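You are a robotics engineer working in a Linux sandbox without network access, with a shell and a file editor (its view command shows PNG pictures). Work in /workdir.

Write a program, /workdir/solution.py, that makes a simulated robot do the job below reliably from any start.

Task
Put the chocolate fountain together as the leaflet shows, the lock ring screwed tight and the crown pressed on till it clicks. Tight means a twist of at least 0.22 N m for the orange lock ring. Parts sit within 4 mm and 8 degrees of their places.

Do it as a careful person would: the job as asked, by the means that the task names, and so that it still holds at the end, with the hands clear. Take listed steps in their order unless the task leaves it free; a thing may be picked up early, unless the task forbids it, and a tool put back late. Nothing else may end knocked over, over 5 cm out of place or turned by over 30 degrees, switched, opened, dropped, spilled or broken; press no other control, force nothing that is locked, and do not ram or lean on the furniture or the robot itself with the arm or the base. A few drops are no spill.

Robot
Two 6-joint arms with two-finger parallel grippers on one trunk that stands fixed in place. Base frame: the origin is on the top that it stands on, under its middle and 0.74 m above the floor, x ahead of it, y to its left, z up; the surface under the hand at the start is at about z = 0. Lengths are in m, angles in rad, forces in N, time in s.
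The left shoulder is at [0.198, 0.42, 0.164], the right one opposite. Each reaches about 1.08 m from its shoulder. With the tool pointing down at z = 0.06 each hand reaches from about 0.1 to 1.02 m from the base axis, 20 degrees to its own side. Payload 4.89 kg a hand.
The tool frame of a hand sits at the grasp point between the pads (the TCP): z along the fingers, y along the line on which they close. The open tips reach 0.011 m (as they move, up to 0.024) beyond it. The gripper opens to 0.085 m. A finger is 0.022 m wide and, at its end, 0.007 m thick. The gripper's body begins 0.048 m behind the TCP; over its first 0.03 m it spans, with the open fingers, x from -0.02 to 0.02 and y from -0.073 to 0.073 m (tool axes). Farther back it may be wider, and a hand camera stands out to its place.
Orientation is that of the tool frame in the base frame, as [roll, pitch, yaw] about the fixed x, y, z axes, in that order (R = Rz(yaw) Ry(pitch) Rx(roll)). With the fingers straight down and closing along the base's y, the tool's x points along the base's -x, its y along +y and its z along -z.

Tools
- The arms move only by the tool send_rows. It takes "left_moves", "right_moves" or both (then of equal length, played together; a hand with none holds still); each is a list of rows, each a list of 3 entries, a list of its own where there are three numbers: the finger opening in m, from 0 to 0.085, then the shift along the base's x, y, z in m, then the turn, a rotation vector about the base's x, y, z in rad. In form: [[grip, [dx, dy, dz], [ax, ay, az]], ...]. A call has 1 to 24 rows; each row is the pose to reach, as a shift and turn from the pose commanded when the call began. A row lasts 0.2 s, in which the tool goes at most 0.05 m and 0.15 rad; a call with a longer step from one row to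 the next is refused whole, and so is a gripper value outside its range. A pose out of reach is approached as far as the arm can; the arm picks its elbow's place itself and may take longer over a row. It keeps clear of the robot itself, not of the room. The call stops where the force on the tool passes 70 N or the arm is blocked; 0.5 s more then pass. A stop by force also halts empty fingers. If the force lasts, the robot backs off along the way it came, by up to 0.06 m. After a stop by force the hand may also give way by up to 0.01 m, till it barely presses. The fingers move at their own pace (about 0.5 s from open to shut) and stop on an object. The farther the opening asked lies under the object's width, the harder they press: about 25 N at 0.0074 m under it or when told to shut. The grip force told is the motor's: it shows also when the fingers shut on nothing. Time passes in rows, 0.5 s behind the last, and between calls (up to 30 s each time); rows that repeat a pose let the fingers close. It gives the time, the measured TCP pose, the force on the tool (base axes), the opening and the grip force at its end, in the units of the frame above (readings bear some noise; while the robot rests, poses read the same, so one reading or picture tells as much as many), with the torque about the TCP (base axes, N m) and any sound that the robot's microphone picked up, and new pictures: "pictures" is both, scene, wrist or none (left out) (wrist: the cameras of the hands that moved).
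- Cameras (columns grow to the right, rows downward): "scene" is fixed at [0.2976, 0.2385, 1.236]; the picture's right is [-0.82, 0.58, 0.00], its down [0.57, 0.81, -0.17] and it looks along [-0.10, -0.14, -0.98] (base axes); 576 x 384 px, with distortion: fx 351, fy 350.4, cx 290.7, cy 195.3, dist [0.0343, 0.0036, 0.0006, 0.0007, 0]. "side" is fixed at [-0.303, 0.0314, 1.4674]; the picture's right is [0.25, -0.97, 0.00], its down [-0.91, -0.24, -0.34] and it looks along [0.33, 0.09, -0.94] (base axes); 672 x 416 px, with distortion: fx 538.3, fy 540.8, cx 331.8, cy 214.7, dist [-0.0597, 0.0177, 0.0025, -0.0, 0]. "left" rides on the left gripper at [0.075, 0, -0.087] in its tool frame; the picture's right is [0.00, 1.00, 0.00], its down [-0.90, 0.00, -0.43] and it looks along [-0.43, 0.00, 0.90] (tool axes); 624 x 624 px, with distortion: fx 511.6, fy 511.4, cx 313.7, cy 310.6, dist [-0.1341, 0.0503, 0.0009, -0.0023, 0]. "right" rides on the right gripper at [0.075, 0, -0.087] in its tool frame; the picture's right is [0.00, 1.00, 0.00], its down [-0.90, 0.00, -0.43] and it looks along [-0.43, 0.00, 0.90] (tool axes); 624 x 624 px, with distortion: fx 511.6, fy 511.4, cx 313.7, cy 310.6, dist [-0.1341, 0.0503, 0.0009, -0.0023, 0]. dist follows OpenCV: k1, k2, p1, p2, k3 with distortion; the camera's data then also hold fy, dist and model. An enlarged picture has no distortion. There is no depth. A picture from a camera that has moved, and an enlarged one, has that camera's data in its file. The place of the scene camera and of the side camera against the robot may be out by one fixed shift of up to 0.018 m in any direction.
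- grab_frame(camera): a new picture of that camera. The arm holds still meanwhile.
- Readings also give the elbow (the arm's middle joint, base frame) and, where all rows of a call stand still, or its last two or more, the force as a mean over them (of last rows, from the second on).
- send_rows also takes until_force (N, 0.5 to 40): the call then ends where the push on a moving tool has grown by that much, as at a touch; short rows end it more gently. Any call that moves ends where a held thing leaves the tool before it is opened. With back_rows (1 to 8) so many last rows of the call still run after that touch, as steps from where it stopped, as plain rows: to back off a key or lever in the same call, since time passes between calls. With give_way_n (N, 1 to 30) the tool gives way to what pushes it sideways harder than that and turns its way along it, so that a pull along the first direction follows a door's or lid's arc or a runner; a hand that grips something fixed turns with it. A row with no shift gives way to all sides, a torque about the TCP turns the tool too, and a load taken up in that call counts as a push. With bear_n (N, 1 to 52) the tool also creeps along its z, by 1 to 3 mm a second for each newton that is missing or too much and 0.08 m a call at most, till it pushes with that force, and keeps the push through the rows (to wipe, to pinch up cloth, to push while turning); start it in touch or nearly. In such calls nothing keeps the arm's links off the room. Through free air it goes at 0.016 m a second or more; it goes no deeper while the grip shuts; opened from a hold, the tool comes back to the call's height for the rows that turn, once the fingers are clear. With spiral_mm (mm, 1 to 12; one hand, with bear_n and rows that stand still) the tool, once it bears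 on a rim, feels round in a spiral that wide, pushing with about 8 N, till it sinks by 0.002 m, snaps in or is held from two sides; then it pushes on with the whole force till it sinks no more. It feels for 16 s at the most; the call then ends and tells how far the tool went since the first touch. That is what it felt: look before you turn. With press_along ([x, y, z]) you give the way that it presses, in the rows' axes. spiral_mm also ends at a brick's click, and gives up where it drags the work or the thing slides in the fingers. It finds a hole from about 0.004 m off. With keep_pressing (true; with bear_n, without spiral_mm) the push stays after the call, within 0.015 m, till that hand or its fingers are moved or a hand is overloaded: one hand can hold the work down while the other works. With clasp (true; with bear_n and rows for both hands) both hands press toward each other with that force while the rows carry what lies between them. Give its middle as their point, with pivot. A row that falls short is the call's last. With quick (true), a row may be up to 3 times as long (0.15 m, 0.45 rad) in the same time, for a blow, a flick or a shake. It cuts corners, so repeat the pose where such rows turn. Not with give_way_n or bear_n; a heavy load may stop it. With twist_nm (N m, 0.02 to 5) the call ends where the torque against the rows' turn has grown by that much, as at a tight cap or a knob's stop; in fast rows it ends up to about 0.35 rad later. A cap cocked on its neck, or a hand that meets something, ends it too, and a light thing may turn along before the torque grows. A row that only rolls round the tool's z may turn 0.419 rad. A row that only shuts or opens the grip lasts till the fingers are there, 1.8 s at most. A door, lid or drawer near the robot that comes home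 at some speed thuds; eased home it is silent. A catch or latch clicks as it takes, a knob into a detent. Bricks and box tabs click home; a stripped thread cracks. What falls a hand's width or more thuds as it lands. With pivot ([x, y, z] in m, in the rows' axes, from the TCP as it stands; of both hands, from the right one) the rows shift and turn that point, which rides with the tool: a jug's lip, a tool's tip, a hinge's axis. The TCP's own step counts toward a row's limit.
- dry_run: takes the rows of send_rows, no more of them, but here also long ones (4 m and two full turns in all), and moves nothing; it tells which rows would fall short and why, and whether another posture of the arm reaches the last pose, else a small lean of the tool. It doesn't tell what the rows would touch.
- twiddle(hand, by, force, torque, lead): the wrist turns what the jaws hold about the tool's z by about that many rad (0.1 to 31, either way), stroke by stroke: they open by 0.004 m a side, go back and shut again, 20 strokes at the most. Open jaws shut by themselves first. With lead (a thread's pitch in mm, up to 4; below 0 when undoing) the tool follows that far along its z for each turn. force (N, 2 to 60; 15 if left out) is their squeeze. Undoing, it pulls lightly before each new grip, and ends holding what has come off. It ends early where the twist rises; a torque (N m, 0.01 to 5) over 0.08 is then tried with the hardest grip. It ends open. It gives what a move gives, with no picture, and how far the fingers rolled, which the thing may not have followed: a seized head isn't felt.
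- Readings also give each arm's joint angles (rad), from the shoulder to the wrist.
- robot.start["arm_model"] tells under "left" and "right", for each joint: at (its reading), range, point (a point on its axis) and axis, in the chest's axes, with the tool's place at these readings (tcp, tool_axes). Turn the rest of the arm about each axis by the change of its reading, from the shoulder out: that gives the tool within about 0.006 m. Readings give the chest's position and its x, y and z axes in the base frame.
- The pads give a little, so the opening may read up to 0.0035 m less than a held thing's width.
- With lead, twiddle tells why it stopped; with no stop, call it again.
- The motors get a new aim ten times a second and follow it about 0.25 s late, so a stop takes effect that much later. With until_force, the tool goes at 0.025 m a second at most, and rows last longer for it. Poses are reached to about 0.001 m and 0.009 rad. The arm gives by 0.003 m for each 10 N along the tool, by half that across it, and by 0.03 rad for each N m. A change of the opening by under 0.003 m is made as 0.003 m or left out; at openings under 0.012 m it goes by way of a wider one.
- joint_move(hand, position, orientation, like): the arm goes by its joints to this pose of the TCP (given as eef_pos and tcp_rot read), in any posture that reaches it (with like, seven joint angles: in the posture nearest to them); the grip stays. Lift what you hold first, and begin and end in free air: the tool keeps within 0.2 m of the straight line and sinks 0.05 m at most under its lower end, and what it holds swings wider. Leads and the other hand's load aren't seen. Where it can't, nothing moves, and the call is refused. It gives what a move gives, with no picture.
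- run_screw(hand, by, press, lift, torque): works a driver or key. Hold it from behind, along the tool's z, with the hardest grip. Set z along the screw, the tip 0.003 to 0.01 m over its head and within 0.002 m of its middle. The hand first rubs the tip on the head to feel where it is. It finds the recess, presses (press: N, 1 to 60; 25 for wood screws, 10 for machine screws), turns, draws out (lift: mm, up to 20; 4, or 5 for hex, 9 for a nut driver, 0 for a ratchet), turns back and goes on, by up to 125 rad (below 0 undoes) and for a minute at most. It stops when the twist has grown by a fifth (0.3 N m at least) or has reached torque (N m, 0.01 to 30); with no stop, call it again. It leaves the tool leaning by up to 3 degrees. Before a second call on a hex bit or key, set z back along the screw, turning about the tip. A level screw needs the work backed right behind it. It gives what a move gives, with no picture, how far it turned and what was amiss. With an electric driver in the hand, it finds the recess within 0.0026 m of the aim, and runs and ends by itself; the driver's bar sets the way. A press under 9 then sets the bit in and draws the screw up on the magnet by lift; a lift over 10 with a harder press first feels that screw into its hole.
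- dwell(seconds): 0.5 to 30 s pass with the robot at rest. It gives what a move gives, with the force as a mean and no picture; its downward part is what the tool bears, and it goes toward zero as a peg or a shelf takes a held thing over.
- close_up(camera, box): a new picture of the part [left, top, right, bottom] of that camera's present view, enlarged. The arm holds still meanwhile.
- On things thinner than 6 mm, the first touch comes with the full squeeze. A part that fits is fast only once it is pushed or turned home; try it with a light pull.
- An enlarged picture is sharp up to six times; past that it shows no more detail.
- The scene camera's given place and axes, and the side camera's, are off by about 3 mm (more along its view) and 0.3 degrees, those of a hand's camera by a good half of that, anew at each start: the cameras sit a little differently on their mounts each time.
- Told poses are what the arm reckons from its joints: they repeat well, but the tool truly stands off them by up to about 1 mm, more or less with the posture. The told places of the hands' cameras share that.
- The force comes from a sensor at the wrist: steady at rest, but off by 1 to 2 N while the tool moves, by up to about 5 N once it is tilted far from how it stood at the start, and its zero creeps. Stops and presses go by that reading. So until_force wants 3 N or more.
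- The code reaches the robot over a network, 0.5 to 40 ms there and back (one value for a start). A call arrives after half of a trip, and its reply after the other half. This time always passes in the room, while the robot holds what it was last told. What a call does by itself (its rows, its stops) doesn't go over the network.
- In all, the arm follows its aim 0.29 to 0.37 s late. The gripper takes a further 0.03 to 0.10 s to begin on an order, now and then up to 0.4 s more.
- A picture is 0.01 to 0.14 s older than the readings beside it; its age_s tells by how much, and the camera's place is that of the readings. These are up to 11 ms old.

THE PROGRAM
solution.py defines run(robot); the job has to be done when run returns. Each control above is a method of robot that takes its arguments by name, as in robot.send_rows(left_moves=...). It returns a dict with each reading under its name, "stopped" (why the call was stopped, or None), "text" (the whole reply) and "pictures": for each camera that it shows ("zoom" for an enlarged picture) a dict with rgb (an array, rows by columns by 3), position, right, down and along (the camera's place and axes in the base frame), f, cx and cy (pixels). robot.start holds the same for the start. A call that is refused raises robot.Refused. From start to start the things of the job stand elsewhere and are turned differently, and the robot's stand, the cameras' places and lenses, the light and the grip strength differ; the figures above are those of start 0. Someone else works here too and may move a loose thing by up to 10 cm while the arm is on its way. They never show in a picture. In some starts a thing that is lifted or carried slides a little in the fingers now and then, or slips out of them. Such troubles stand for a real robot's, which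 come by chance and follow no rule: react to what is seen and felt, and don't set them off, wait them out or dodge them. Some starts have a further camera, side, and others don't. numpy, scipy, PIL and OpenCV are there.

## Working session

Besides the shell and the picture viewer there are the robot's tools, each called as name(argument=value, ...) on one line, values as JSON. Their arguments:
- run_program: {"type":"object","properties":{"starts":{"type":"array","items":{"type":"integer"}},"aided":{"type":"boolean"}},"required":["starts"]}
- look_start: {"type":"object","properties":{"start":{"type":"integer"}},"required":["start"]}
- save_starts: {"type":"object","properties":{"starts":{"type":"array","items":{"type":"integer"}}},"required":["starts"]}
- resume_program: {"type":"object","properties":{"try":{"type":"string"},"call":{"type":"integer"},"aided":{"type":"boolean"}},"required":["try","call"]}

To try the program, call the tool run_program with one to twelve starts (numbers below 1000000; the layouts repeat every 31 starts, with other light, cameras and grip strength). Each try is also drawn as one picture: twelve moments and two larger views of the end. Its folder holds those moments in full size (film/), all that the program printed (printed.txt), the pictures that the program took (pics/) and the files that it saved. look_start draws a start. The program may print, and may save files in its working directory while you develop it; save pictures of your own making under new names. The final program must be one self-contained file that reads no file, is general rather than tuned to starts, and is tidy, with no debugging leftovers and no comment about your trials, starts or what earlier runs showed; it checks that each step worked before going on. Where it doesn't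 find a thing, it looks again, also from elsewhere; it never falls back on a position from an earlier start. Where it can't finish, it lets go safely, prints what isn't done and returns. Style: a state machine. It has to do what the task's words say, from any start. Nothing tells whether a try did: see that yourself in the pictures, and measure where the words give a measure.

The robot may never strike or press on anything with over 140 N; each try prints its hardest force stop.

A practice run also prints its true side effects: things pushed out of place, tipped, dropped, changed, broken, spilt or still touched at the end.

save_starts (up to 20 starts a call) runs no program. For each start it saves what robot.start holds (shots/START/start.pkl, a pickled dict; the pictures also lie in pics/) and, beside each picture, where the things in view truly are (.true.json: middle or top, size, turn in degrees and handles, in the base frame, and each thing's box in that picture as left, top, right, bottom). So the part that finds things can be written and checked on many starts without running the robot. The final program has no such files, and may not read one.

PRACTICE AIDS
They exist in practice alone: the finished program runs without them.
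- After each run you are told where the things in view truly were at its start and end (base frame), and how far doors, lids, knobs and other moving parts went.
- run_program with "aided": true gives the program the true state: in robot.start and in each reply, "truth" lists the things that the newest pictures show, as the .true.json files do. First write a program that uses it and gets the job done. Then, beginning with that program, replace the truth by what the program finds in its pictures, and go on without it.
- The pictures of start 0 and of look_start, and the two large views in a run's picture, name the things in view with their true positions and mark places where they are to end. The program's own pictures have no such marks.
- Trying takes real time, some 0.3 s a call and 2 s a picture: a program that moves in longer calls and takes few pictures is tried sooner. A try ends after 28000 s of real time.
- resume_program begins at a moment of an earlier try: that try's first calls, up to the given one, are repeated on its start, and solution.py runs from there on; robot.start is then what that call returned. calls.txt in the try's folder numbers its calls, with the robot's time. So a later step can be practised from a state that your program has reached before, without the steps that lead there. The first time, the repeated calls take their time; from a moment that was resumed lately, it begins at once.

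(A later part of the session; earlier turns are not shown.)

```bash
cd /workdir && cat src/00_head.py src/10_parts.py src/15_vision.py
```

```text
"""Puts the chocolate fountain together as its leaflet shows.

The hand cameras find the parts and measure them by fitting their outlines. A model of both arms and of the
room chooses grips and paths. Force, sound and a further look check each step. The job itself is the state
machine `Assembly` at the end of this file. Lengths are in m and angles in rad, unless marked as mm.
"""
from collections import Counter
from contextlib import suppress
from copy import copy
from dataclasses import dataclass, field, replace
from functools import cached_property
from itertools import islice, zip_longest

import cv2
import numpy as np
from scipy.spatial.transform import Rotation, Slerp

MM = 0.001
UP = np.array([0.0, 0.0, 1.0])


# ---------------------------------------------------------------------------------------------------- geometry

def length(v):
    return np.linalg.norm(v, axis=-1)


def unit(v):
    return v / np.maximum(length(v), 1e-12)[..., None]


def dot(a, b):
    return np.sum(a * b, axis=-1)


def flat(v):
    """A point or a direction without its height."""
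    return np.array([v[0], v[1], 0.0])


def turn(rotvec):
    return Rotation.from_rotvec(rotvec).as_matrix()


def rotvec_of(matrix):
    return Rotation.from_matrix(matrix).as_rotvec()


def circle(count):
    """Unit vectors spread evenly round the z axis."""
    angle = 2 * np.pi * (np.arange(count) + 0.5) / count
    return np.stack([np.cos(angle), np.sin(angle), 0 * angle], axis=1)


def square(reach, pitch):
    """A level grid of points round the origin."""
    steps = np.arange(pitch / 2 - reach, reach, pitch)
    return np.array([(x, y, 0.0) for x in steps for y in steps])


def segment_distance(points, starts, ends):
    """Distances (..., points, segments) from points (..., points, 3) to segments (..., segments, 3)."""
    run = (ends - starts)[..., None, :, :]
    offset = points[..., :, None, :] - starts[..., None, :, :]
    share = np.clip(dot(offset, run) / (dot(run, run) + 1e-12), 0, 1)
    return length(offset - share[..., None] * run)


@dataclass(frozen=True, eq=False)
class Pose:
    """A place p with axes R (as columns)."""
    p: np.ndarray
    R: np.ndarray = field(default_factory=lambda: np.eye(3))

    @staticmethod
    def along(p, axis):
        """The pose at p whose z lies along the axis."""
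        hinge = np.cross(UP, axis)
        angle = np.arctan2(length(hinge), axis[2])
        return Pose(np.array(p, float), turn(angle * (unit(hinge) if length(hinge) > 1e-9 else np.eye(3)[0])))

    @property
    def axis(self):
        return self.R[:, 2]

    @property
    def lean(self):
        return float(np.arccos(np.clip(self.R[2, 2], -1, 1)))

    @property
    def stands(self):
        return self.lean < 0.7

    @property
    def lies(self):
        return 0.7 <= self.lean < 2.6

    def angle_to(self, other):
        return length(rotvec_of(other.R @ self.R.T))

    def outward(self, local):
        return self.p + np.asarray(local) @ self.R.T

    def inward(self, points):
        return (np.asarray(points) - self.p) @ self.R

    def carry(self, local):
        """Where a pose given in this one's axes is."""
        return Pose(self.outward(local.p), self.R @ local.R)

    def relate(self, other):
        """Another pose in this one's axes."""
        return Pose(self.inward(other.p), self.R.T @ other.R)

    @property
    def inverse(self):
        return Pose(-self.p @ self.R, self.R.T)

    def shifted(self, shift):
        return Pose(self.p + shift, self.R)

    def raised(self, height):
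        return self.shifted(height * UP)


ORIGIN = Pose(np.zeros(3))


def tool_axes(yaw, tilt=0.0):
    """Fingers down, the camera trailing behind the heading. A negative tilt brings it over the fingertips."""
    return turn(yaw * UP) @ turn([0.0, -tilt, 0.0]) @ np.diag([-1.0, 1.0, -1.0])


# --------------------------------------------------------------------------------------------------- the parts

class Solid:
    """A solid of revolution round z. Each profile is a closed, anticlockwise row of (radius, height) in m."""

    GRAIN = 0.2 * MM
    CREASE = np.cos(np.radians(24))
    MIDDLE = 0.45

    def __init__(self, profiles, ripple=0.0):
        """The ripple tells how far the real shape strays from a round one."""
        self.profiles, self.ripple = profiles, ripple
        self.corners = np.vstack(profiles)
        self.runs = np.vstack([np.roll(profile, -1, axis=0) - profile for profile in profiles])
        self.normals = unit(self.runs[:, ::-1] * [1, -1])
        runs_before = np.vstack([profile - np.roll(profile, 1, axis=0) for profile in profiles])
        self.normals_before = unit(runs_before[:, ::-1] * [1, -1])
        self.radius, self.height = self.corners.max(axis=0)
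        self.raster = np.zeros((int(self.height / self.GRAIN) + 4, int(self.radius / self.GRAIN) + 4), np.uint8)
        for profile in profiles:
            cv2.fillPoly(self.raster, [np.round(profile / self.GRAIN + [0, 1]).astype(np.int32)], 1)

    @property
    def slender(self):
        return self.height > 2 * self.radius

    def widest(self, low, high):
        """Its greatest radius between two heights."""
        rows = self.raster[max(int(low / self.GRAIN), 0):int(high / self.GRAIN) + 2]
        return np.flatnonzero(rows.any(axis=0)).max() * self.GRAIN

    @cached_property
    def steps(self):
        """Radii and heights of a few cylinders, standing on its foot, that cover it."""
        levels = np.array([0, 0.25, 0.45, 0.6, 1]) * self.height
        return list({self.widest(low, self.height): high for low, high in zip(levels, levels[1:])}.items())

    def middle(self, pose):
        """Where its centre of mass is, roughly."""
        return pose.outward(self.MIDDLE * self.height * UP)

    def _middle_height(self, dip):
        return ((self.corners - [0, self.MIDDLE * self.height]) @ [np.cos(dip), np.sin(dip)]).max()

    @cached_property
    def dip(self):
        """How steeply its axis runs down toward its top when it lies on its side."""
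        return min(np.radians(np.arange(-15, 15, 0.1)), key=self._middle_height)

    def tipped(self, heading, dip):
        """Its pose on the table with its middle over the origin, and its axis dipping toward the heading."""
        axis = np.cos(dip) * heading - np.sin(dip) * UP
        return Pose.along(self._middle_height(dip) * UP - self.MIDDLE * self.height * axis, axis)

    def lying(self, heading):
        return self.tipped(heading, self.dip)

    @property
    def upside_down(self):
        return Pose(self.height * UP, turn([0, np.pi, 0]))

    def blocks(self, eye, points):
        """Does the solid lie between the eye and each of the points? All are in the solid's own axes."""
        middle = self.height / 2 * UP
        ball = np.hypot(self.radius, self.height / 2)
        rays = unit(eye - points)
        nearest = dot(middle - points, rays)
        first = np.maximum(nearest - ball, 0.0)
        steps = np.minimum(first[:, None] + np.arange(0, 2 * ball, 0.8 * MM), length(eye - points)[:, None])
        x, y, z = (points[:, [i]] + steps * rays[:, [i]] for i in range(3))
        rows = np.clip(z / self.GRAIN + 1.5, 0, self.raster.shape[0] - 1).astype(int)
        columns = np.minimum(np.hypot(x, y) / self.GRAIN + 0.5, self.raster.shape[1] - 1).astype(int)
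        return self.raster[rows, columns].any(axis=1)

    def _round_samples(self, eye, spots, count):
        """Points round the circles through (radius, height) spots: the spots' indices and the outward ways."""
        counts = (count * np.sqrt(spots[:, 0] / 0.02)).astype(int) // 2 * 2
        facing = turn(np.arctan2(eye[1], eye[0]) * UP)
        return np.repeat(np.arange(len(spots)), counts), np.vstack([circle(n) for n in counts]) @ facing.T

    @staticmethod
    def _in_space(pairs, outward):
        return pairs[:, :1] * outward + pairs[:, 1:] * UP

    def outline(self, eye, count):
        """Points and tangents of the edges that show from the eye, about count of them round a 20 mm circle."""
        index, outward = self._round_samples(eye, self.corners, count)
        points = self._in_space(self.corners[index], outward)
        after, before = (self._in_space(normals[index], outward) for normals in (self.normals, self.normals_before))
        lit = [dot(normal, eye - points) > 0 for normal in (after, before)]
        shows = (lit[0] != lit[1]) | (lit[0] & (dot(after, before) < self.CREASE))
        creases = points[shows], np.cross(UP, outward[shows]), unit(after + before)[shows]

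        counts = np.round(length(self.runs) * count / 0.126).astype(int) * (np.abs(self.normals[:, 0]) > 0.3)
        index = np.repeat(np.arange(len(counts)), counts)
        share = np.concatenate([(np.arange(n) + 0.5) / max(n, 1) for n in counts])
        spots = self.corners[index] + share[:, None] * self.runs[index]
        slope = self.normals[index, 1] / self.normals[index, 0]
        cosine = (spots[:, 0] - slope * (eye[2] - spots[:, 1])) / (length(eye[:2]) + 1e-9)
        grazed = np.tile(np.flatnonzero(np.abs(cosine) < 0.97), 2)
        angle = np.arctan2(eye[1], eye[0]) + np.arccos(cosine[grazed]) * np.repeat([1, -1], len(grazed) // 2)
        outward = np.stack([np.cos(angle), np.sin(angle), 0 * angle], axis=1)
        limbs = [self._in_space(pairs, outward)
                 for pairs in (spots[grazed], unit(self.runs)[index[grazed]], self.normals[index[grazed]])]

        points, tangents, normals = (np.vstack(both) for both in zip(creases, limbs))
        free = ~self.blocks(eye, points + 0.5 * MM * normals)
        return points[free], tangents[free]

    def surface(self, eye):
        """Points on the faces that show from the eye."""
        counts = np.round(length(self.runs) / (5 * MM) + 0.15).astype(int)
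        face = np.repeat(np.arange(len(counts)), counts)
        share = np.concatenate([(np.arange(n) + 0.5) / max(n, 1) for n in counts])
        spots = self.corners[face] + share[:, None] * self.runs[face]
        index, outward = self._round_samples(eye, spots, 14)
        points, normals = (self._in_space(pairs[index], outward) for pairs in (spots, self.normals[face]))
        facing = dot(normals, unit(eye - points)) > 0.35
        return points[facing][~self.blocks(eye, (points + 0.5 * MM * normals)[facing])]


class Screw(Solid):
    """A core with thin flights round it. Seen along the axis, they fill its outline; from the side, the core shows."""

    def __init__(self, envelope, core, flights):
        """The flights run between two heights."""
        super().__init__([envelope])
        self.core, self.flights = Solid([core]), flights

    def outline(self, eye, count):
        """Where the flights make the outline ragged, it is given fewer points."""
        pieces = []
        for (points, tangents), filled in ((super().outline(eye, count), True), (self.core.outline(eye, count), False)):
            steepness = np.abs(unit(eye - points)[:, 2])
            ragged = (steepness < 0.75) & (np.searchsorted(self.flights, points[:, 2]) == 1)
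            shows = ((steepness > 0.5) == filled) & (~ragged | (np.arange(len(points)) % 3 == 0))
            pieces.append((points[shows], tangents[shows]))
        return tuple(np.vstack(both) for both in zip(*pieces))

    def surface(self, eye):
        return self.core.surface(eye)


@dataclass(eq=False)
class Part:
    """A part of the fountain. Heights are counted from its own foot, except for seat."""
    name: str
    colour: str
    solid: Solid
    seat: float                 # the height of its foot above the table once it is fitted
    grip_width: float = 0.0
    grip_low: float = 0.0       # the fingertips go down to here
    mouth: float = 0.0          # the height of its foot above the table when it first meets the fountain

    @property
    def floors(self):
        """The heights at which it can stand when loose."""
        return {AUGER: [BLOCK_FLOOR], COLUMN: [0.0, BLOCK_FLOOR]}.get(self, [0.0])

    @property
    def tumbles(self):
        """The poses at the origin in which a small part can come to rest after a fall, other than upright."""
        poses = [self.solid.lying(heading) for heading in circle(16)]
        return {RING: poses[:8], CROWN: poses + [self.solid.upside_down]}.get(self, [])


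def make_part(name, colour, profile, *sizes, ripple=0.0):
    """A part from figures in mm."""
    return Part(name, colour, Solid([np.array(profile, float) * MM], ripple * MM), *(size * MM for size in sizes))


def tier_profile(bore, skirt, top):
    """A collar with a domed skirt round it."""
    collar, dome = bore + 4.7, top - 14
    curve = [(collar + (skirt - collar) * share, dome * (1 - share ** 2.7)) for share in np.linspace(1, 0, 9)]
    lining = [(r - 1.5, z - 1.5) for r, z in curve[-2:0:-1]] + [(skirt - 2, 0)]
    return curve + [(collar, top - 0.6), (collar - 0.6, top), (bore, top), (bore, top - 16.5)] + lining


BASE = make_part("base", "dark", [
    (0, 0), (74.8, 0), (71.8, 49.8), (20, 55), (20, 90.8), (18.9, 92), (17.3, 92), (16.4, 91), (16.4, 72), (5.4, 72),
    (5.4, 58), (0, 58)], 0)
BASIN = make_part("basin", "steel", [
    (21, 0), (76, 0), (85, 31.1), (82.8, 31.1), (76.6, 6.2), (24, 2), (24, 22), (20.4, 22)], 55, 48, 8, 92)
RING = make_part("lock ring", "orange", [(20.4, 0), (26.5, 0), (26.5, 14), (20.4, 14)], 77, 53.7, 2.5, 92)
AUGER = Part("auger", "white", Screw(
    MM * np.array([(0, 0), (4, 0), (4, 25), (7.9, 33), (7.9, 122), (5, 129), (5, 150.5), (0, 150.5)]),
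    MM * np.array([(0, 0), (4, 0), (4, 130), (5, 130), (5, 150.5), (0, 150.5)]),
    MM * np.array([25, 129])), *MM * np.array([58, 10, 133, 92]))
COLUMN = make_part("column", "steel", [
    (8.5, 0), (15.8, 0), (16, 20), (21, 20), (21, 48), (18, 51), (18, 80), (15, 83), (15, 108), (12, 111), (12, 132),
    (10.8, 132.3), (10, 142), (8.5, 142)], 72, 23.5, 112, 209)
LARGE_TIER = make_part("large tier", "steel", tier_profile(18.3, 65.8, 36), 103.3, 45.6, 24, 214)
MEDIUM_TIER = make_part("medium tier", "steel", tier_profile(15.3, 52.9, 33), 138, 39.6, 21, 214)
SMALL_TIER = make_part("small tier", "steel", tier_profile(12.3, 40.8, 30), 169, 33.6, 18, 214)
CROWN = make_part("crown", "purple", [
    (11, 0), (15.9, 0), (15.6, 11), (20.4, 24), (18.4, 24), (12.6, 12), (10.9, 8)], 204, 41.3, 3, 214, ripple=0.7)

BLOCK_FLOOR = 6 * MM        # the floor of the drying block's holes
LEAFLET_ORDER = [BASE, BASIN, RING, AUGER, COLUMN, LARGE_TIER, MEDIUM_TIER, SMALL_TIER, CROWN]


def stacked(parts):
    """The fountain that parts make when they sit in their places."""
    solid = Solid([profile + [0, part.seat] for part in parts for profile in part.solid.profiles])
    return Part("fountain", parts[:2][-1].colour, solid, 0.0)


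# ------------------------------------------------------------------------------------------------------ seeing

FOUND = 0.85                # the least merit of a match that is taken for real from close by


class Lens:
    def __init__(self, picture):
< truncated lines 349-351 >
        self.shape = picture["rgb"].shape[:2]

    def project(self, points):
        """The pixels (column, row) of points in the camera's axes."""
        x, y = np.moveaxis(np.clip(points[..., :2] / np.maximum(points[..., 2:], 1e-6), -1.3, 1.3), -1, 0)
        k1, k2, p1, p2, k3 = self.distortion
        r2 = x * x + y * y
        stretch = 1 + r2 * (k1 + r2 * (k2 + r2 * k3))
        bent = [x * stretch + 2 * p1 * x * y + p2 * (r2 + 2 * x * x), y * stretch + 2 * p2 * x * y + p1 * (r2 + 2 * y * y)]
        return np.stack(bent, axis=-1) * self.focal + self.centre

    def rays(self, pixels):
        """Directions, in the camera's axes, that these pixels look along."""
        rays = np.ones((len(pixels), 3))
        rays[:, :2] = 0
        for _ in range(8):
            rays[:, :2] += (pixels - self.project(rays)) / self.focal
        return unit(rays)


def nearest(pixels, shape):
    """The rows and columns of the nearest pixels; beyond the picture's border, those at the border."""
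    return tuple(np.clip(pixels[..., 1 - i] + 0.5, 0, shape[i] - 1).astype(int) for i in (0, 1))


def pick(image, pixels):
    return image[nearest(pixels, image.shape)]


def colour_masks(rgb):
    """Which pixels have which colour. The green table serves as the reference for the camera's tint."""
    light = np.log(cv2.GaussianBlur(rgb.astype(np.float32), (0, 0), 1.2) + 6)
    red, blue = light[..., 0] - light[..., 1], light[..., 2] - light[..., 1]
    table = (red < -0.11) & (blue < 0.02) & (blue > red - 0.02)
    level = light[..., 1] - (np.median(light[table][:, 1]) if table.sum() > 500 else 4.5)
    orange = (red > 0.55) & (blue < -0.3)
    purple = (blue > 0.3) & (red > -0.1)
    plain = ~(table | orange | purple)
    return {"table": table & (level > -1.0), "orange": orange, "purple": purple, "dark": plain & (level < -0.1),
            "steel": plain & (level > -0.45), "white": plain & (level > -0.1) & (red < 0.3) & (blue > -0.36)}


@dataclass
class Match:
    """Where a solid was seen, and which share of its edges and of its faces looked as they should."""
    pose: Pose
    edges: float = 0.0
    colour: float = 0.0
    doubt: float = np.inf       # how far its place may be off
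    shown: float = 0.0          # the share of its outline that was in view

    @property
    def merit(self):
        return self.edges + 0.5 * self.colour

    @property
    def confirms(self):
        """Is it good enough for a thing that was expected about there?"""
        return self.merit > FOUND or self.edges > 0.6

    def unless(self, other, lead):
        """This match, unless the edges of the other one are better by more than the lead."""
        return other if other.edges > self.edges + lead else self


def merit_of(match):
    return match.merit


class View:
    """A picture, the pose of its camera, and the mask of those pixels that the robot does not hide."""

    WAYS = 8
    EDGE = 0.03

    def __init__(self, lens, camera, rgb, clear):
        self.lens, self.camera, self.rgb, self.clear = lens, camera, rgb, clear
        self.colours = colour_masks(rgb)
        self.light = cv2.GaussianBlur(np.log(rgb.astype(np.float32) + 20), (0, 0), 0.8)

    def project(self, points):
        return self.lens.project(self.camera.inward(points))

    def pixel_size(self, point):
        return length(point - self.camera.p) / self.lens.focal[0]

    @cached_property
    def reduced(self):
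        """The same view with a third of the pixels each way."""
        rgb, hidden = (cv2.resize(image, None, fx=1 / 3, fy=1 / 3, interpolation=cv2.INTER_AREA)
                       for image in (self.rgb, 255 * (~self.clear).astype(np.uint8)))
        (f, fy), (cx, cy) = self.lens.focal / 3, (self.lens.centre - 1) / 3
        lens = Lens({"rgb": rgb, "f": f, "fy": fy, "cx": cx, "cy": cy, "dist": self.lens.distortion})
        return View(lens, self.camera, rgb, hidden == 0)

    @cached_property
    def edge_maps(self):
        """For each way that an edge may face: near 1 close to such an edge, near 0 on plain or busy ground."""
        by_column, by_row = (cv2.Sobel(self.light, cv2.CV_32F, *order, scale=1 / 8) for order in ((1, 0), (0, 1)))
        angles = np.pi * np.arange(self.WAYS, dtype=np.float32) / self.WAYS
        slopes = np.array([length(by_column * np.cos(a) + by_row * np.sin(a)) for a in angles])
        edges = np.clip((slopes - 1.6 * np.roll(slopes, self.WAYS // 2, axis=0) - 0.01) / (1.5 * self.EDGE), 0, 1)
        spread = np.array([cv2.dilate(edge, np.ones((3, 3))) for edge in edges])
        return (spread - 0.6 * np.roll(spread, self.WAYS // 2, axis=0)) * self.clear

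    def _outline(self, solid, pose, spacing):
        """Edge points, some pixels apart, and the ways across them in the picture."""
        count = np.clip(0.126 / (spacing * self.pixel_size(pose.p)), 16, 480 / spacing)
        points, tangents = solid.outline(pose.inward(self.camera.p), count)
        points = pose.outward(points)
        along = unit(self.project(points + 0.2 * MM * tangents @ pose.R.T) - self.project(points))
        return points, along[:, ::-1] * [-1, 1]

    def search(self, solid, colour, pose, shifts):
        """The best match of the solid at this pose, moved by one of the shifts."""
        points, across = self._outline(solid, pose, 10)
        ways = np.round(np.arctan2(across[:, 1], across[:, 0]) * self.WAYS / np.pi).astype(int) % self.WAYS
        pixels = self.project(points + shifts[:, None])
        rows, columns = nearest(pixels, self.clear.shape)
        edges = self._share(self.edge_maps[ways, rows, columns], self.clear[rows, columns])
        best = np.argsort(-edges)[:12]
        colours = self._colour_contrast(solid, colour, pose, points, shifts[best])
        choice = np.argmax(edges[best] + 0.5 * colours)
        return Match(pose.shifted(shifts[best[choice]]), edges[best[choice]], colours[choice])

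    @staticmethod
    def _share(good, shown):
        """The good share of what shows. It counts for less where little shows."""
        return (good * shown).sum(axis=-1) / np.maximum(shown.sum(axis=-1), 0.35 * shown.shape[-1] + 1)

    def _colour_contrast(self, solid, colour, pose, outline, shifts):
        """The share of the solid's faces that has the colour, less the share of its surroundings that has it."""
        faces = self.project(pose.outward(solid.surface(pose.inward(self.camera.p))) + shifts[:, None])
        hull = cv2.convexHull(self.project(outline).astype(np.float32))[:, 0]
        hull = np.vstack([hull, hull[:1]])
        gone = np.r_[0, np.cumsum(length(np.diff(hull, axis=0)))]
        rim = np.column_stack([np.interp(np.arange(40) * gone[-1] / 40, gone, side) for side in hull.T])
        rim += 6 * unit(np.roll(rim, -1, axis=0) - np.roll(rim, 1, axis=0))[:, ::-1] * [1, -1]
        around = rim + (self.project(pose.p + shifts) - self.project(pose.p))[:, None]
        inside, outside = (self._share(pick(self.colours[colour], pixels), pick(self.clear, pixels))
                           for pixels in (faces, around))
        return inside - outside

    def _edge_offsets(self, pixels, across, reach):
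        """How far the nearest clear edge lies from each pixel, and how clear it is (0 to 1)."""
        steps = np.arange(-reach - 1, reach + 1.1, 0.5)
        lines = (pixels[:, None] + steps[:, None] * across[:, None]).astype(np.float32)
        light = cv2.remap(self.light, lines, None, cv2.INTER_LINEAR, borderMode=cv2.BORDER_REPLICATE)
        slope = length(light[:, 2:] - light[:, :-2])
        before, here, after = slope[:, :-2], slope[:, 1:-1], slope[:, 2:]
        merit = np.sqrt(here) * ((here >= before) & (here > after)) * np.exp(-(steps[2:-2] / reach) ** 2)
        best = np.arange(len(pixels)), merit.argmax(axis=1)
        vertex = 0.25 * (after - before)[best] / np.maximum((2 * here - before - after)[best], 1e-6)
        strength = np.clip(here[best] / self.EDGE - 0.6, 0, 1) * (merit[best] > 0)
        return steps[2:-2][best[1]] + np.clip(vertex, -0.25, 0.25), strength

    def fit(self, solid, colour, pose, shifts, turns=(), pivot=0.0):
        """Lay the solid's outline on the picture's edges.

        The solid is free to move along the shifts, and to turn by the turns about the point of its axis at the
        height pivot. The length of each of these vectors tells how much is to be expected.
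        """
        shifts, turns = np.reshape(shifts, (-1, 3)), np.reshape(turns, (-1, 3))
        gone = np.zeros(len(shifts) + len(turns))
        for reach in (5, 4, 3, 2, 2, 2):
            points, across = self._outline(solid, pose, 4)
            pixels = self.project(points)
            shown = pick(self.clear, pixels)
            if shown.sum() < 20:
                return Match(pose)
            offsets, strength = self._edge_offsets(pixels, across, reach)
            hinge = pose.outward(pivot * UP)
            motions = [shift + 0 * points for shift in shifts] + [np.cross(axis, points - hinge) for axis in turns]
            effects = np.stack([dot(self.project(points + 0.01 * m) - pixels, across) * 100 for m in motions], axis=1)
            step = 0 * gone
            for _ in range(4):
                misses = offsets - effects @ step
                weights = 0.3 * shown * strength / (1 + (misses / (0.3 * reach)) ** 2)
                firmness = effects.T @ (weights[:, None] * effects) + np.eye(len(gone))
                step = np.linalg.solve(firmness, effects.T @ (weights * offsets) - gone)
            gone += step
            spin = turn(step[len(shifts):] @ turns)
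            pose = Pose(hinge + spin @ (pose.p - hinge) + step[:len(shifts)] @ shifts, spin @ pose.R)
        spread = shifts.T @ np.linalg.inv(firmness)[:len(shifts), :len(shifts)] @ shifts
        edges = self._share(strength * (np.abs(misses) < 1), shown)
        contrast = self._colour_contrast(solid, colour, pose, points, np.zeros((1, 3)))[0]
        return Match(pose, edges, contrast, np.sqrt(np.trace(spread)), shown.mean())

    def scan(self, part, rest, cells):
        """Matches, the best first, of a part that rests on one of the table's cells as it does at the origin."""
        mark = rest.outward(0.8 * part.solid.height * UP)
        reach = int(0.7 * min(part.solid.radius, 0.03) / self.pixel_size(cells.mean(axis=0) + mark)) + 5
        coloured = cv2.blur((self.colours[part.colour] & self.clear).astype(np.float32), (2 * reach + 1,) * 2) > 0.1
        cells = cells[pick(coloured & self.clear, self.project(cells + mark))]
        tiles = np.round(cells / 0.06)
        matches = []
        for tile in np.unique(tiles, axis=0):
            inside = cells[np.all(tiles == tile, axis=1)]
            middle = inside.mean(axis=0)
            shifts = (inside[:, None] - middle + square(0.005, 0.0025)).reshape(-1, 3)
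            matches.append(self.search(part.solid, part.colour, rest.shifted(middle), shifts))
        return sorted(matches, key=merit_of, reverse=True)

    def scan_lying(self, part, cells):
        """Matches, the best first, of a slender part that lies on one of the table's cells."""
        solid, coloured = part.solid, self.colours[part.colour] & self.clear
        middles = cells + 0.8 * solid.radius * UP
        middles = middles[pick(coloured, self.project(middles))]
        streaks = []
        for heading in circle(72)[:36] if len(middles) else ():
            line = middles[:, None] + np.linspace(-0.42, 0.42, 7)[:, None] * solid.height * heading
            on, left, right = (pick(coloured, self.project(line + side * np.cross(UP, heading))).mean(axis=1)
                               for side in (0, solid.radius + 0.008, -solid.radius - 0.008))
            merits = on - np.maximum(left, right)
            streaks.append((merits.max(), flat(middles[merits.argmax()]), heading))
        streaks.sort(key=lambda streak: -streak[0])
        matches = [self.search(solid, part.colour, solid.lying(way).shifted(middle), square(0.024, 0.002))
                   for merit, middle, heading in streaks[:8] if merit > 0.5 for way in (heading, -heading)]
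        return sorted(matches, key=merit_of, reverse=True)

    def locate(self, solid, colour, poses, shifts, turns=(), pivot=0.0, reach=0.012):
        """Search round the poses along the first two of the shifts, then fit the best match.

        A coarse search can take one circle of the outline for the next, so a poor match is searched anew finely.
        """
        def best_in(view, poses, reach):
            steps = square(reach, 1.3 * view.pixel_size(poses[0].p))[:, :2] @ unit(np.array(shifts[:2]))
            found = max((view.search(solid, colour, pose, steps) for pose in poses), key=merit_of)
            return view.fit(solid, colour, found.pose, shifts, turns, pivot)

        pixel = self.pixel_size(poses[0].p)
        coarse = self.reduced if pixel < 0.8 * MM else self
        fine = self if solid.ripple < 2 * pixel else coarse
        match = fine.fit(solid, colour, best_in(coarse, poses, reach).pose, shifts, turns, pivot)
        if match.edges < 0.65 and fine is not coarse and reach > 0.005:
            match = match.unless(best_in(fine, [match.pose], 0.007), 0.1)
        return match

    def locate_resting(self, part, pose):
        """A loose part that rests in about this pose. A slender one may lean in its hole, or be propped up."""
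        solid, spot = part.solid, flat(part.solid.middle(pose))
        sliding, middle = np.diag([3, 3, 0.2]) * MM, solid.MIDDLE * solid.height

        def locate(poses, *freedom, **options):
            return self.locate(solid, part.colour, poses, *freedom, pivot=middle, **options)

        if pose.stands:
            plain = max((locate([Pose(spot + floor * UP)], sliding) for floor in part.floors), key=merit_of)
            if not solid.slender or plain.pose.p[2] < BLOCK_FLOOR / 2:
                return plain
            axes = [unit(UP + slope) for slope in square(0.105, 0.03) if length(slope) < 0.11]
            poses = [Pose.along(spot + (BLOCK_FLOOR + middle) * UP - middle * axis, axis) for axis in axes]
            return plain.unless(locate(poses, sliding, 0.02 * np.eye(3)[:2]), 0.05)
        if not pose.lies:
            return locate([solid.upside_down.shifted(spot)], sliding)
        step = min(4 * MM / solid.height, 0.1)
        headings = [turn(angle * UP) @ unit(flat(pose.axis)) for angle in np.arange(-3, 4) * step]
        poses = [solid.lying(way).shifted(spot) for way in headings]
        unmoved = locate(poses[3:4], 0.7 * sliding, [0.5 * step * UP], reach=MM)
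        plain = unmoved.unless(locate(poses, sliding, [step * UP]), 0.05)
        if not solid.slender:
            return plain
        poses = [solid.tipped(way, dip).shifted(spot) for way in headings[1::2] for dip in np.arange(-7, 8) * 0.06]
        askew = locate(poses, 3 * MM * np.eye(3), [step * UP, 0.04 * np.cross(UP, headings[3])])
        return plain.unless(askew, 0.12) if abs(askew.pose.lean - plain.pose.lean) > 0.05 else plain
```

```bash
cd /workdir && cat src/20_robot_model.py src/30_room.py src/40_arm.py
```

```text
# ------------------------------------------------------------------------------------------ the robot's shape

SHOULDER_HEIGHT, UPPER_ARM, FOREARM, WRIST_SIDE, WRIST_LINK, HAND_LENGTH = 0.164, 0.425, 0.392, 0.134, 0.1, 0.2422
JOINT_MARGIN = 0.06
FULL_OPENING = 0.085
PAD_HALF_WIDTH = 0.011
GAZE = 0.22                 # the middle of what the fingers leave free of a picture lies this far from the tool's z

# The outline (x, z) of the hand's underside between the fingers, in the tool frame.
UNDERSIDE = np.array([(-0.055, -0.082), (-0.02, -0.078), (-0.02, -0.048), (0.02, -0.048), (0.02, -0.078), (0.098, -0.078)])

# The camera mast between the arms as capsules (starts, ends, radii): its foot, its neck, its pole and its plate.
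MAST = (np.array([[(0, 0, 0), (0, 0, 0.03), (0, 0, 0.09)] + [(-0.15, y, 0.099) for y in (-0.018, 0, 0.018)]]),
        np.array([[(0, 0, 0.03), (0, 0, 0.07), (-0.22, 0, 1)] + [(0.066, y, 0.099) for y in (-0.018, 0, 0.018)]]),
        np.array([0.053, 0.04, 0.025, 0.012, 0.012, 0.012]))


def fingertip(opening):
    """How far the fingertips reach beyond the TCP: the fingers swing on links 57 mm long."""
    return 0.011 + 0.94 * (np.sqrt(0.05715 ** 2 - (opening / 2 - 0.0049) ** 2) - 0.043)


def hand_spheres(opening):
    """Spheres (x, y, z, radius) that cover the hand, in the tool frame."""
    half, tip = opening / 2, fingertip(opening)
    spheres = [(0, 0, z, 0.04) for z in (-0.125, -0.16, -0.2)]
    spheres += [(0.081, 0, -0.098, 0.024), (0.05, 0, -0.112, 0.015), (-0.04, 0, -0.1, 0.026), (0, 0, -0.072, 0.024)]
    for side in (-1, 1):
        spheres += [(0, side * 0.03, -0.072, 0.024), (0, side * 0.055, -0.068, 0.022),
                    (0, side * (half / 2 + 0.037), -0.046, 0.02), (0, side * (half + 0.02), tip - 0.046, 0.018),
                    (0, side * (half + 0.006), tip - 0.022, 0.014), (0.006, side * (half + 0.003), tip - 0.005, 0.007),
                    (-0.006, side * (half + 0.003), tip - 0.005, 0.007)]
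    return np.array(spheres)


def finger_blocks(opening):
    """The corners of convex blocks that cover the fingers, in the tool frame."""
    half, tip = opening / 2, fingertip(opening)
    sections = [(0.012, [(half - 0.001, tip + 0.001), (half + 0.009, tip + 0.001), (half - 0.001, -0.06),
                         (half + 0.02, -0.06)]),
                (0.014, [(half + 0.004, tip - 0.012), (half + 0.016, tip - 0.012), (half + 0.02, tip - 0.04),
                         (half + 0.004, tip - 0.04)]),
                (0.02, [(half, tip - 0.04), (half + 0.028, tip - 0.036), (half / 2 + 0.058, -0.046), (0.075, -0.07),
                        (0.004, -0.06)])]
    return [np.array([(x, side * y, z) for y, z in section for x in (-depth, depth)])
            for depth, section in sections for side in (-1, 1)]


class Kinematics:
    """One six-joint arm in its working posture: elbow up, wrist outward. The two arms mirror each other."""

    def __init__(self, model):
        self.foot = flat(model["point"][0])
        self.mirror = -np.sign(self.foot[1])
        self.limits = self.six(model["range"])

    @staticmethod
    def six(values):
        """The robot tells of seven joints, of which the third is fixed."""
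        return np.delete(np.array(values, float), 2, axis=0)

    def _heading(self, q1):
        ahead = np.stack([np.cos(q1), self.mirror * np.sin(q1), 0 * q1], axis=-1)
        return ahead, self.mirror * np.cross(UP, ahead)

    def solve(self, places, axes):
        """Joint angles (n, 6) for tool poses; a row is NaN where its pose is out of reach."""
        tool_x, tool_z = axes[..., 0], axes[..., 2]
        wrist = places - HAND_LENGTH * tool_z - self.foot
        with np.errstate(invalid="ignore"):
            q1 = (np.arctan2(self.mirror * wrist[:, 1], wrist[:, 0])
                  - np.arcsin((WRIST_SIDE / length(wrist[:, :2]))))
            ahead, side = self._heading(q1)
            dip = np.arctan2(-dot(tool_z, ahead), -tool_z[..., 2])
            link = np.cos(dip)[:, None] * ahead - np.sin(dip)[:, None] * UP
            out = dot(wrist, ahead) - WRIST_LINK * np.cos(dip)
            high = wrist[:, 2] - SHOULDER_HEIGHT + WRIST_LINK * np.sin(dip)
            q3 = np.arccos((out ** 2 + high ** 2 - UPPER_ARM ** 2 - FOREARM ** 2) / (2 * UPPER_ARM * FOREARM))
            q2 = np.arctan2(out, high) - np.arctan2(FOREARM * np.sin(q3), UPPER_ARM + FOREARM * np.cos(q3))
            q5 = np.arccos(dot(tool_z, side))
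            q6 = np.arctan2(-self.mirror * dot(tool_x, np.cross(tool_z, link)), -dot(tool_x, link))
        q = np.stack([q1, q2, q3, q2 + q3 - dip, q5, q6], axis=1)
        usable = np.all((q > self.limits[:, 0] + JOINT_MARGIN) & (q < self.limits[:, 1] - JOINT_MARGIN), axis=1)
        usable &= (length(wrist[:, :2]) > WRIST_SIDE + 0.012) & (q3 > 0.25) & (np.abs(q5 - np.pi / 2) < 1.25)
        q[~usable] = np.nan
        return q

    def solve_poses(self, poses):
        return self.solve(np.array([pose.p for pose in poses]), np.array([pose.R for pose in poses]))

    def forward(self, q):
        """Tool places, tool axes and the links' capsules (starts, ends, radii) for joint angles (n, 6).

        The capsules are: foot, base, shoulder, upper arm, forearm, elbow and the two wrist links.
        """
        q1, q2, q3, q4, q5, q6 = (q[:, [i]] for i in range(6))
        ahead, side = self._heading(q1[:, 0])
        foot = self.foot + 0 * ahead
        shoulder = foot + SHOULDER_HEIGHT * UP
        elbow = shoulder + UPPER_ARM * (np.sin(q2) * ahead + np.cos(q2) * UP)
        wrist = elbow + FOREARM * (np.sin(q2 + q3) * ahead + np.cos(q2 + q3) * UP)
        dip = q2 + q3 - q4
        link = np.cos(dip) * ahead - np.sin(dip) * UP
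        tool_z = np.cos(q5) * side - np.sin(q5) * (np.sin(dip) * ahead + np.cos(dip) * UP)
        tool_x = -np.cos(q6) * link - self.mirror * np.sin(q6) * np.cross(tool_z, link)
        knee = wrist + WRIST_SIDE * side
        places = knee + WRIST_LINK * link + HAND_LENGTH * tool_z
        capsules = [(foot, foot + 0.02 * UP, 0.075), (foot + 0.06 * UP, foot + 0.184 * UP, 0.06),
                    (shoulder + 0.038 * side, shoulder + 0.158 * side, 0.06),
                    (shoulder + 0.138 * side, elbow + 0.138 * side, 0.05),
                    (elbow + 0.007 * side, wrist + 0.007 * side, 0.038),
                    (elbow + 0.02 * side, elbow + 0.155 * side, 0.06),
                    (wrist - 0.013 * side, wrist + 0.127 * side, 0.04),
                    (knee - 0.01 * link, knee + 0.11 * link, 0.04)]
        starts, ends, radii = zip(*capsules)
        axes = np.stack([tool_x, np.cross(tool_z, tool_x), tool_z], axis=2)
        return places, axes, (np.stack(starts, axis=1), np.stack(ends, axis=1), np.array(radii))


def beads(capsules, which, count):
    """Spheres strung along some of the capsules: centres (n, spheres, 3) and radii."""
    starts, ends, radii = capsules
    share = np.linspace(0, 1, count)[None, None, :, None]
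    centres = starts[:, which, None] * (1 - share) + ends[:, which, None] * share
    return centres.reshape(len(starts), -1, 3), np.repeat(radii[which], count)


def gaps_to_capsules(centres, radii, capsules, which=slice(None)):
    """The least gap (n,) between spheres and capsules."""
    starts, ends, thickness = capsules
    distance = segment_distance(centres, starts[:, which], ends[:, which])
    return (distance - radii[:, None] - thickness[which]).min(axis=(1, 2))


def screened(eye, points, centres, radii):
    """Does one of the spheres lie between the eye and each of the points?"""
    along = unit(points - eye) @ (centres - eye).T
    near = dot(centres - eye, centres - eye) - along ** 2 < radii ** 2
    return np.any(near & (along > 0) & (along < length(points - eye)[:, None]), axis=1)


# --------------------------------------------------------------------------------------- the room and paths

LEAFLET_WIDTH, LEAFLET_DEPTH = 0.42, 0.193
LEAFLET_TOP = np.array([0.153, 0.0, 0.265])     # the upper edge of its leaning face, from the lower one
CLUTTER_HEIGHT = 0.16       # nothing loose on the table is taller


@dataclass
class Room:
    """What an arm has to keep clear of, apart from itself."""
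    other_arm: tuple            # its capsules
    posts: np.ndarray           # upright cylinders on the table: x, y, radius, height
    leaflet: Pose               # the middle of its lower edge, x pointing away from the robot; or None
    bounds: np.ndarray          # the least and the greatest x and y

    def gaps(self, centres, radii):
        """The least gap (n,) between spheres and the things on the table or the walls."""
        gap = np.minimum(centres[..., :2] - self.bounds[0], self.bounds[1] - centres[..., :2]).min(axis=-1)
        if len(self.posts):
            beside = length(centres[..., None, :2] - self.posts[:, :2]) - self.posts[:, 2]
            above = centres[..., None, 2] - self.posts[:, 3]
            outside = np.hypot(np.maximum(beside, 0), np.maximum(above, 0))
            gap = np.minimum(gap, (outside + np.minimum(np.maximum(beside, above), 0)).min(axis=-1))
        if self.leaflet is not None:
            x, y, z = np.moveaxis(self.leaflet.inward(centres), -1, 0)
            face = (z * LEAFLET_TOP[0] - x * LEAFLET_TOP[2]) / length(LEAFLET_TOP)
            sides = [face, -x, x - LEAFLET_DEPTH, z - LEAFLET_TOP[2], np.abs(y) - LEAFLET_WIDTH / 2]
            gap = np.minimum(gap, np.max(sides, axis=0) - 0.008)
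        return (gap - radii).min(axis=1)

    def spare(self, spheres, mast, other_arm, things):
        """The room (n,) that spheres have beyond these margins."""
        return np.min([gaps_to_capsules(*spheres, MAST) - mast, gaps_to_capsules(*spheres, self.other_arm) - other_arm,
                       self.gaps(*spheres) - things], axis=0)


class Planner:
    """Tells how much room one arm has in given postures, and finds paths between them."""

    LINK_MARGIN = 0.033
    SHUN = 0.15                 # the joints keep this far from a shunned posture

    def __init__(self, kinematics, shunned, room, hand_room, opening, load=None):
        """The hand's room lacks those things that the hand is meant to work on."""
        self.kinematics, self.shunned, self.room, self.hand_room = kinematics, shunned, room, hand_room
        self.hand = hand_spheres(opening)
        self.load = np.zeros((0, 4)) if load is None else load

    def clearance(self, q):
        """The room to spare (n,) beyond the needed margins; below zero, a posture is not allowed."""
        spare = np.full(len(q), -1.0)
        valid = np.flatnonzero(~np.isnan(q[:, 0]))
        for first in range(0, len(valid), 400):
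            rows = valid[first:first + 400]
            spare[rows] = self._clearance(q[rows])
        return spare

    def _clearance(self, q):
        places, axes, own = self.kinematics.forward(q)
        hand, load = ((places[:, None] + np.einsum("nij,kj->nki", axes, spheres[:, :3]), spheres[:, 3])
                      for spheres in (self.hand, self.load))
        wrist = beads(own, [6, 7], 5)
        links = beads(own, [2, 3, 4, 5], 7)
        gaps = [gaps_to_capsules(*hand, own, [0, 3, 4]) - 0.03,
                gaps_to_capsules(*hand, own, [1]) - 0.045,
                gaps_to_capsules(*hand, own, [2]) - 0.022,
                gaps_to_capsules(*wrist, own, slice(0, 4)) - 0.045,
                (hand[0][..., 2] - hand[1])[:, hand[1] > 0.015].min(axis=1) - 0.008,
                (wrist[0][..., 2] - wrist[1]).min(axis=1) - 0.045]
        gaps += [self.hand_room.spare(hand, mast=0.008, other_arm=0.048, things=0.005),
                 self.room.spare(wrist, mast=0.035, other_arm=0.052, things=0.03),
                 self.room.spare(links, mast=0.045, other_arm=0.052, things=self.LINK_MARGIN)]
        gaps += [0.1 * (length(q - posture) - self.SHUN) for posture in self.shunned]
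        if len(self.load):
            gaps += [gaps_to_capsules(*load, own, slice(0, 5)) - 0.02,
                     self.hand_room.spare(load, mast=0.0, other_arm=0.02, things=0.004)]
        return np.min(gaps, axis=0)

    def clearance_of(self, poses):
        return self.clearance(self.kinematics.solve_poses(poses))

    def barred(self, a, b):
        """Does something by the arm's foot keep its shoulder from swinging between the postures a and b?"""
        headings = np.arange(-np.pi, np.pi, 0.03)
        shoulders = beads(self.kinematics.forward(np.outer(headings, np.eye(6)[0]))[2], [2], 7)
        blocked = headings[self.room.gaps(*shoulders) < self.LINK_MARGIN - 0.001]
        low, high = np.minimum(a[..., 0], b[..., 0]) + 0.1, np.maximum(a[..., 0], b[..., 0]) - 0.1
        return np.searchsorted(blocked, low) < np.searchsorted(blocked, high)

    def _upright_leg(self, q, height):
        """The postures on the way straight up from q to a height."""
        places, axes, _ = self.kinematics.forward(q[None])
        rise = height - places[0, 2]
        if rise < 0.005:
            return q[None]
        steps = np.linspace(0, rise, int(rise / 0.012) + 2)[1:, None]
        leg = self.kinematics.solve(places + steps * UP, np.repeat(axes, len(steps), axis=0))
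        return np.unwrap(np.vstack([q, leg]), axis=0)

    @staticmethod
    def _swing(a, b):
        weight = np.array([1.0, 1.0, 1.0, 0.6, 0.6, 0.3])
        return np.linspace(a, b, int(np.max(np.abs(b - a) * weight) / 0.025) + 2)

    def _lowest(self, q):
        places, axes, _ = self.kinematics.forward(q)
        spheres = np.vstack([self.hand, self.load])
        return (places[:, None, 2] + axes[:, 2] @ spheres[:, :3].T - spheres[:, 3]).min(axis=1)

    def route(self, start, goal):
        """Postures (n, 6) that lead up from start, across and down to goal; or None."""
        if self.barred(start, goal):
            return None
        ends = np.array([start, goal])
        near_ends = np.minimum(self.clearance(ends) - 0.003, 0.0)
        top = self.kinematics.forward(ends)[0][:, 2].max()
        legs = []
        for height in [top] + [h for h in (0.16, 0.22, 0.28, 0.34, 0.4, 0.46, 0.52) if h > top + 0.02]:
            up, down = self._upright_leg(start, height), self._upright_leg(goal, height)
            if self.clearance(up).min() >= near_ends[0] and self.clearance(down).min() >= near_ends[1]:
                legs.append((up, down))
        legs.append((start[None], goal[None]))
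        for wanted in (0.02, 0.0):
            for up, down in legs:
                across = self._swing(up[-1], down[-1])
                if self._passable(across, wanted):
                    return np.vstack([up, across, down[::-1]])
        for via in self._detours(start, goal):
            for up, down in legs[::-2]:
                first, second = self._swing(up[-1], via), self._swing(via, down[-1])
                if self._passable(first, 0.0) and self._passable(second, 0.0):
                    return np.vstack([up, first, second, down[::-1]])
        return None

    def _passable(self, q, wanted):
        """Is there the wanted room all along? Close to its ends a swing may be as tight and low as they are."""
        places = self.kinematics.forward(q)[0]
        gone = np.stack([length(places - places[end]) + 0.1 * np.abs(q - q[end]).max(axis=1) for end in (0, -1)])
        lowest = self._lowest(q)
        if np.any(lowest < np.minimum(CLUTTER_HEIGHT + 0.015, (lowest[[0, -1], None] - 0.03 + 0.5 * gone).min(axis=0))):
            return False
        spare = self.clearance(q)
        return np.all(spare >= np.minimum(wanted, (spare[[0, -1], None] - 0.004 + 0.1 * gone).min(axis=0)))

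    def _detours(self, start, goal):
        """Free and high postures to pass through, those that lengthen the way least first."""
        spread = np.array([0.7, 0.4, 0.4, 0.5, 0.4, 0.8])
        q = (start + goal) / 2 + spread * np.random.default_rng(0).normal(size=(500, 6))
        q = self.kinematics.solve(*self.kinematics.forward(q)[:2])
        q = q[self.clearance(q) > 0.02]
        q = q[self._lowest(q) > CLUTTER_HEIGHT + 0.015]
        return q[np.argsort(length(q - start) + length(q - goal))][:40]


# ------------------------------------------------------------------------------------------------------ an arm

class Setback(Exception):
    """A step did not go as meant."""


class FellShort(Setback):
    """An arm did not get to where it was sent."""


@dataclass
class Hold:
    """A part between the fingers."""
    part: Part
    pose: Pose                  # its pose in the tool frame
    rest: Pose                  # the pose in which it is to be put down, were that at the origin

    def spheres(self):
        """Spheres (x, y, z, radius) that cover the part, in the tool frame."""
        solid = self.part.solid
        if solid.slender:
            radius = solid.radius
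            centres = np.linspace(radius, solid.height - radius, 9)[:, None] * UP
        else:
            radius = solid.height / 2
            centres = (solid.radius - 0.7 * radius) * circle(16) + radius * UP
        return np.column_stack([self.pose.outward(centres), np.full(len(centres), radius)])

    def tool_for(self, foot, yaw):
        """The tool pose, with this heading, that holds the part as it would rest on a point."""
        tool = self.rest.carry(self.pose.inverse)
        return Pose(foot, turn((yaw - np.arctan2(-tool.R[0, 1], tool.R[1, 1])) * UP)).carry(tool)

    def shortfall(self):
        """How far above its seat a tier has to be let go, lest the hand meet the top of the column."""
        if self.part.mouth < COLUMN.seat + COLUMN.solid.height - MM:
            return 0.0
        outline = np.concatenate(np.linspace(UNDERSIDE[:-1], UNDERSIDE[1:], 30))
        points = self.pose.inward(np.insert(outline, 1, 0.0, axis=1))
        lowest = points[length(points[:, :2]) < 0.016, 2].min(initial=1.0)
        return max(self.part.mouth + 3 * MM - lowest - self.part.seat, 0.0)


def camera_of(picture):
    axes = np.stack([picture["right"], picture["down"], picture["along"]], axis=1)
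    return Pose(np.array(picture["position"], float), Rotation.from_matrix(axes).as_matrix())


class Arm:
    """One arm with its fingers and its camera."""

    ROW_SHIFT, ROW_TURN, ROW_TIME, ROWS = 0.043, 0.125, 0.2, 24
    COARSE = 4                  # masks are worked out for every so many pixels

    def __init__(self, robot, name):
        self.robot, self.name = robot, name
        self.reply = robot.start
        self.kinematics = Kinematics(robot.start["arm_model"][name])
        self.grip = FULL_OPENING
        self.hold = None
        self.sounds = ""
        self.shunned = []           # postures that it has failed to get to
        picture = robot.start["pictures"][name]
        self.lens = Lens(picture)
        self.mount = self.pose.relate(camera_of(picture))
        self.calibrated = False
        rows, columns = np.mgrid[tuple(slice(self.COARSE / 2 - 0.5, size, self.COARSE) for size in self.lens.shape)]
        self.rays = self.lens.rays(np.column_stack([columns.ravel(), rows.ravel()])).reshape(*rows.shape, 3)

    def read(self, what):
        return np.array(self.reply[f"{self.name}_{what}"], float)

    @property
    def pose(self):
        return Pose(self.read("eef_pos"), Rotation.from_euler("xyz", self.read("tcp_rot")).as_matrix())

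    @property
    def joints(self):
        return Kinematics.six(self.read("joint angles"))

    @property
    def opening(self):
        return float(np.clip(self.read("grip_width"), 0, FULL_OPENING))

    @property
    def yaw(self):
        across = self.pose.R[:, 1]
        return np.arctan2(-across[0], across[1])

    @property
    def held_pose(self):
        return self.pose.carry(self.hold.pose)

    def grips(self, width):
        """Is something of this width between the shut fingers?"""
        return self.opening > width - 0.005

    def way_to(self, pose):
        """How far the joint that turns most has to turn to reach the pose."""
        return np.abs(self.kinematics.solve_poses([pose]) - self.joints).max()

    def handiest(self, poses, costs):
        """The poses of finite cost, the cheap and near ones first."""
        costs = costs + 0.06 * np.nan_to_num(np.abs(self.kinematics.solve_poses(poses) - self.joints)).sum(axis=1)
        return [poses[i] for i in np.argsort(costs) if costs[i] < np.inf]

    def send(self, rows, **options):
        """Send a row for each of these tool poses. Tells why the call was stopped, if it was."""
        start = self.pose
        moves = [[self.grip, np.round(row.p - start.p, 5).tolist(), np.round(rotvec_of(row.R @ start.R.T), 5).tolist()]
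                 for row in rows]
        self.reply = self.robot.send_rows(**{f"{self.name}_moves": moves}, **options)
        self.sounds += str(self.reply.get("heard") or "")
        return self.reply["stopped"]

    def stand(self, rows, **options):
        return self.send([self.pose] * rows, **options)

        self.grip = float(np.clip(opening, 0, FULL_OPENING))
        self.stand(2)

    def calls_along(self, poses, pace):
        """The rows of each call on the way through the poses. Each call starts and ends gently."""
        poses = [self.pose] + poses
        places = np.array([pose.p for pose in poses])
        axes = Rotation.from_matrix([pose.R for pose in poses])
        legs = np.maximum(length(np.diff(places, axis=0)) / self.ROW_SHIFT,
                          (axes[1:] * axes[:-1].inv()).magnitude() / self.ROW_TURN)
        gone = np.r_[0, np.cumsum(legs / pace + 1e-6)]
        ends = np.linspace(0, gone[-1], int(gone[-1] / (self.ROWS - 4)) + 2)
        for begin, end in zip(ends, ends[1:]):
            count = int(end - begin) + (3 if end - begin > 0.5 else 1)
            speeds = np.minimum(np.minimum(np.arange(1, count + 1), np.arange(count, 0, -1)), 2)
            marks = np.minimum(begin + (end - begin) * np.cumsum(speeds) / speeds.sum(), end)
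            spots = np.column_stack([np.interp(marks, gone, places[:, i]) for i in range(3)])
            yield [Pose(*row) for row in zip(spots, Slerp(gone, axes)(marks).as_matrix())]

    def follow(self, poses, pace=1.0, **options):
        """Go through the poses in turn. Tells why it was stopped, if it was."""
        way = [self.pose]
        for rows in self.calls_along(poses, pace):
            stopped = self.send(rows, **options)
            if stopped:
                return stopped
            way += rows
            if length(self.pose.p - rows[-1].p) > 0.008 or self.pose.angle_to(rows[-1]) > 0.05:
                self.retreat(way)
                raise FellShort(f"the {self.name} arm fell short of its aim")
        return None

    def retreat(self, way):
        """Remember where on its way the arm could not go on, and go back a little."""
        here = np.argmin([length(pose.p - self.pose.p) + 0.3 * pose.angle_to(self.pose) for pose in way])
        onward = np.nan_to_num(self.kinematics.solve_poses(way[:here + 4][-1:])[0] - self.joints)
        self.shunned.append(self.joints + Planner.SHUN * unit(onward))
        for rows in self.calls_along(way[max(here - 2, 0):here + 1][::-1], 0.5):
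            self.send(rows)

    def move(self, poses, pace=1.0):
        """Follow poses through free air."""
        stopped = self.follow(poses, pace)
        if stopped:
            raise Setback(f"the {self.name} arm was stopped: {stopped}")

    def rise(self, height, pace):
        """Go straight up by a height, or as far as the arm gets."""
        poses = [self.pose.raised(rise) for rise in np.linspace(0, height, 11)[1:]]
        reachable = np.isfinite(self.kinematics.solve_poses(poses)[:, 0]).cumprod().sum()
        if reachable:
            with suppress(FellShort):
                self.move(poses[:reachable], pace)

    def feel(self, pose, speed, force):
        """Go slowly to a pose, or till a touch. Tells whether there was one."""
        stopped = self.follow([pose], speed * self.ROW_TIME / self.ROW_SHIFT, until_force=force)
        if stopped and "as was asked" not in stopped:
            raise Setback(f"the {self.name} arm was stopped: {stopped}")
        return bool(stopped)

    def unshaded(self):
        """The mask of those pixels that neither the fingers nor what they hold can hide."""
        shade = np.zeros(self.lens.shape, np.uint8)
        for corners in finger_blocks(self.opening):
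            pixels = self.lens.project(self.mount.inward(corners))
            cv2.fillConvexPoly(shade, cv2.convexHull(np.round(pixels).astype(np.int32)), 1)
        shade[[0, -1]] = shade[:, [0, -1]] = 1
        return cv2.dilate(shade, np.ones((7, 7))) == 0

    def enlarged(self, coarse_mask):
        """A mask over the camera's rays as one over its pixels, with a margin."""
        mask = cv2.dilate(coarse_mask.reshape(self.rays.shape[:2]).astype(np.uint8), np.ones((3, 3)))
        return cv2.resize(mask, self.lens.shape[::-1], interpolation=cv2.INTER_NEAREST) > 0

    def past_load(self):
        """The mask of those pixels that look past, or through the bore of, the part in the hand."""
        if self.hold is None:
            return np.ones(self.lens.shape, bool)
        camera = self.hold.pose.relate(self.mount)
        far = camera.outward(0.4 * self.rays.reshape(-1, 3))
        pieces = [self.hold.part.solid.blocks(camera.p, piece) for piece in np.array_split(far, 12)]
        return ~self.enlarged(np.concatenate(pieces))

    def view(self, clear):
        """The picture of the last reply."""
        return View(self.lens, self.pose.carry(self.mount), self.reply["pictures"][self.name]["rgb"], clear)

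    def gazing(self, point, distance, yaw, slant):
        """The tool pose from which the camera looks at a point, slanting forward from the vertical."""
        axes = tool_axes(yaw, slant - GAZE)
        return Pose(point - distance * tool_axes(yaw, slant)[:, 2] - axes @ self.mount.p, axes)
```

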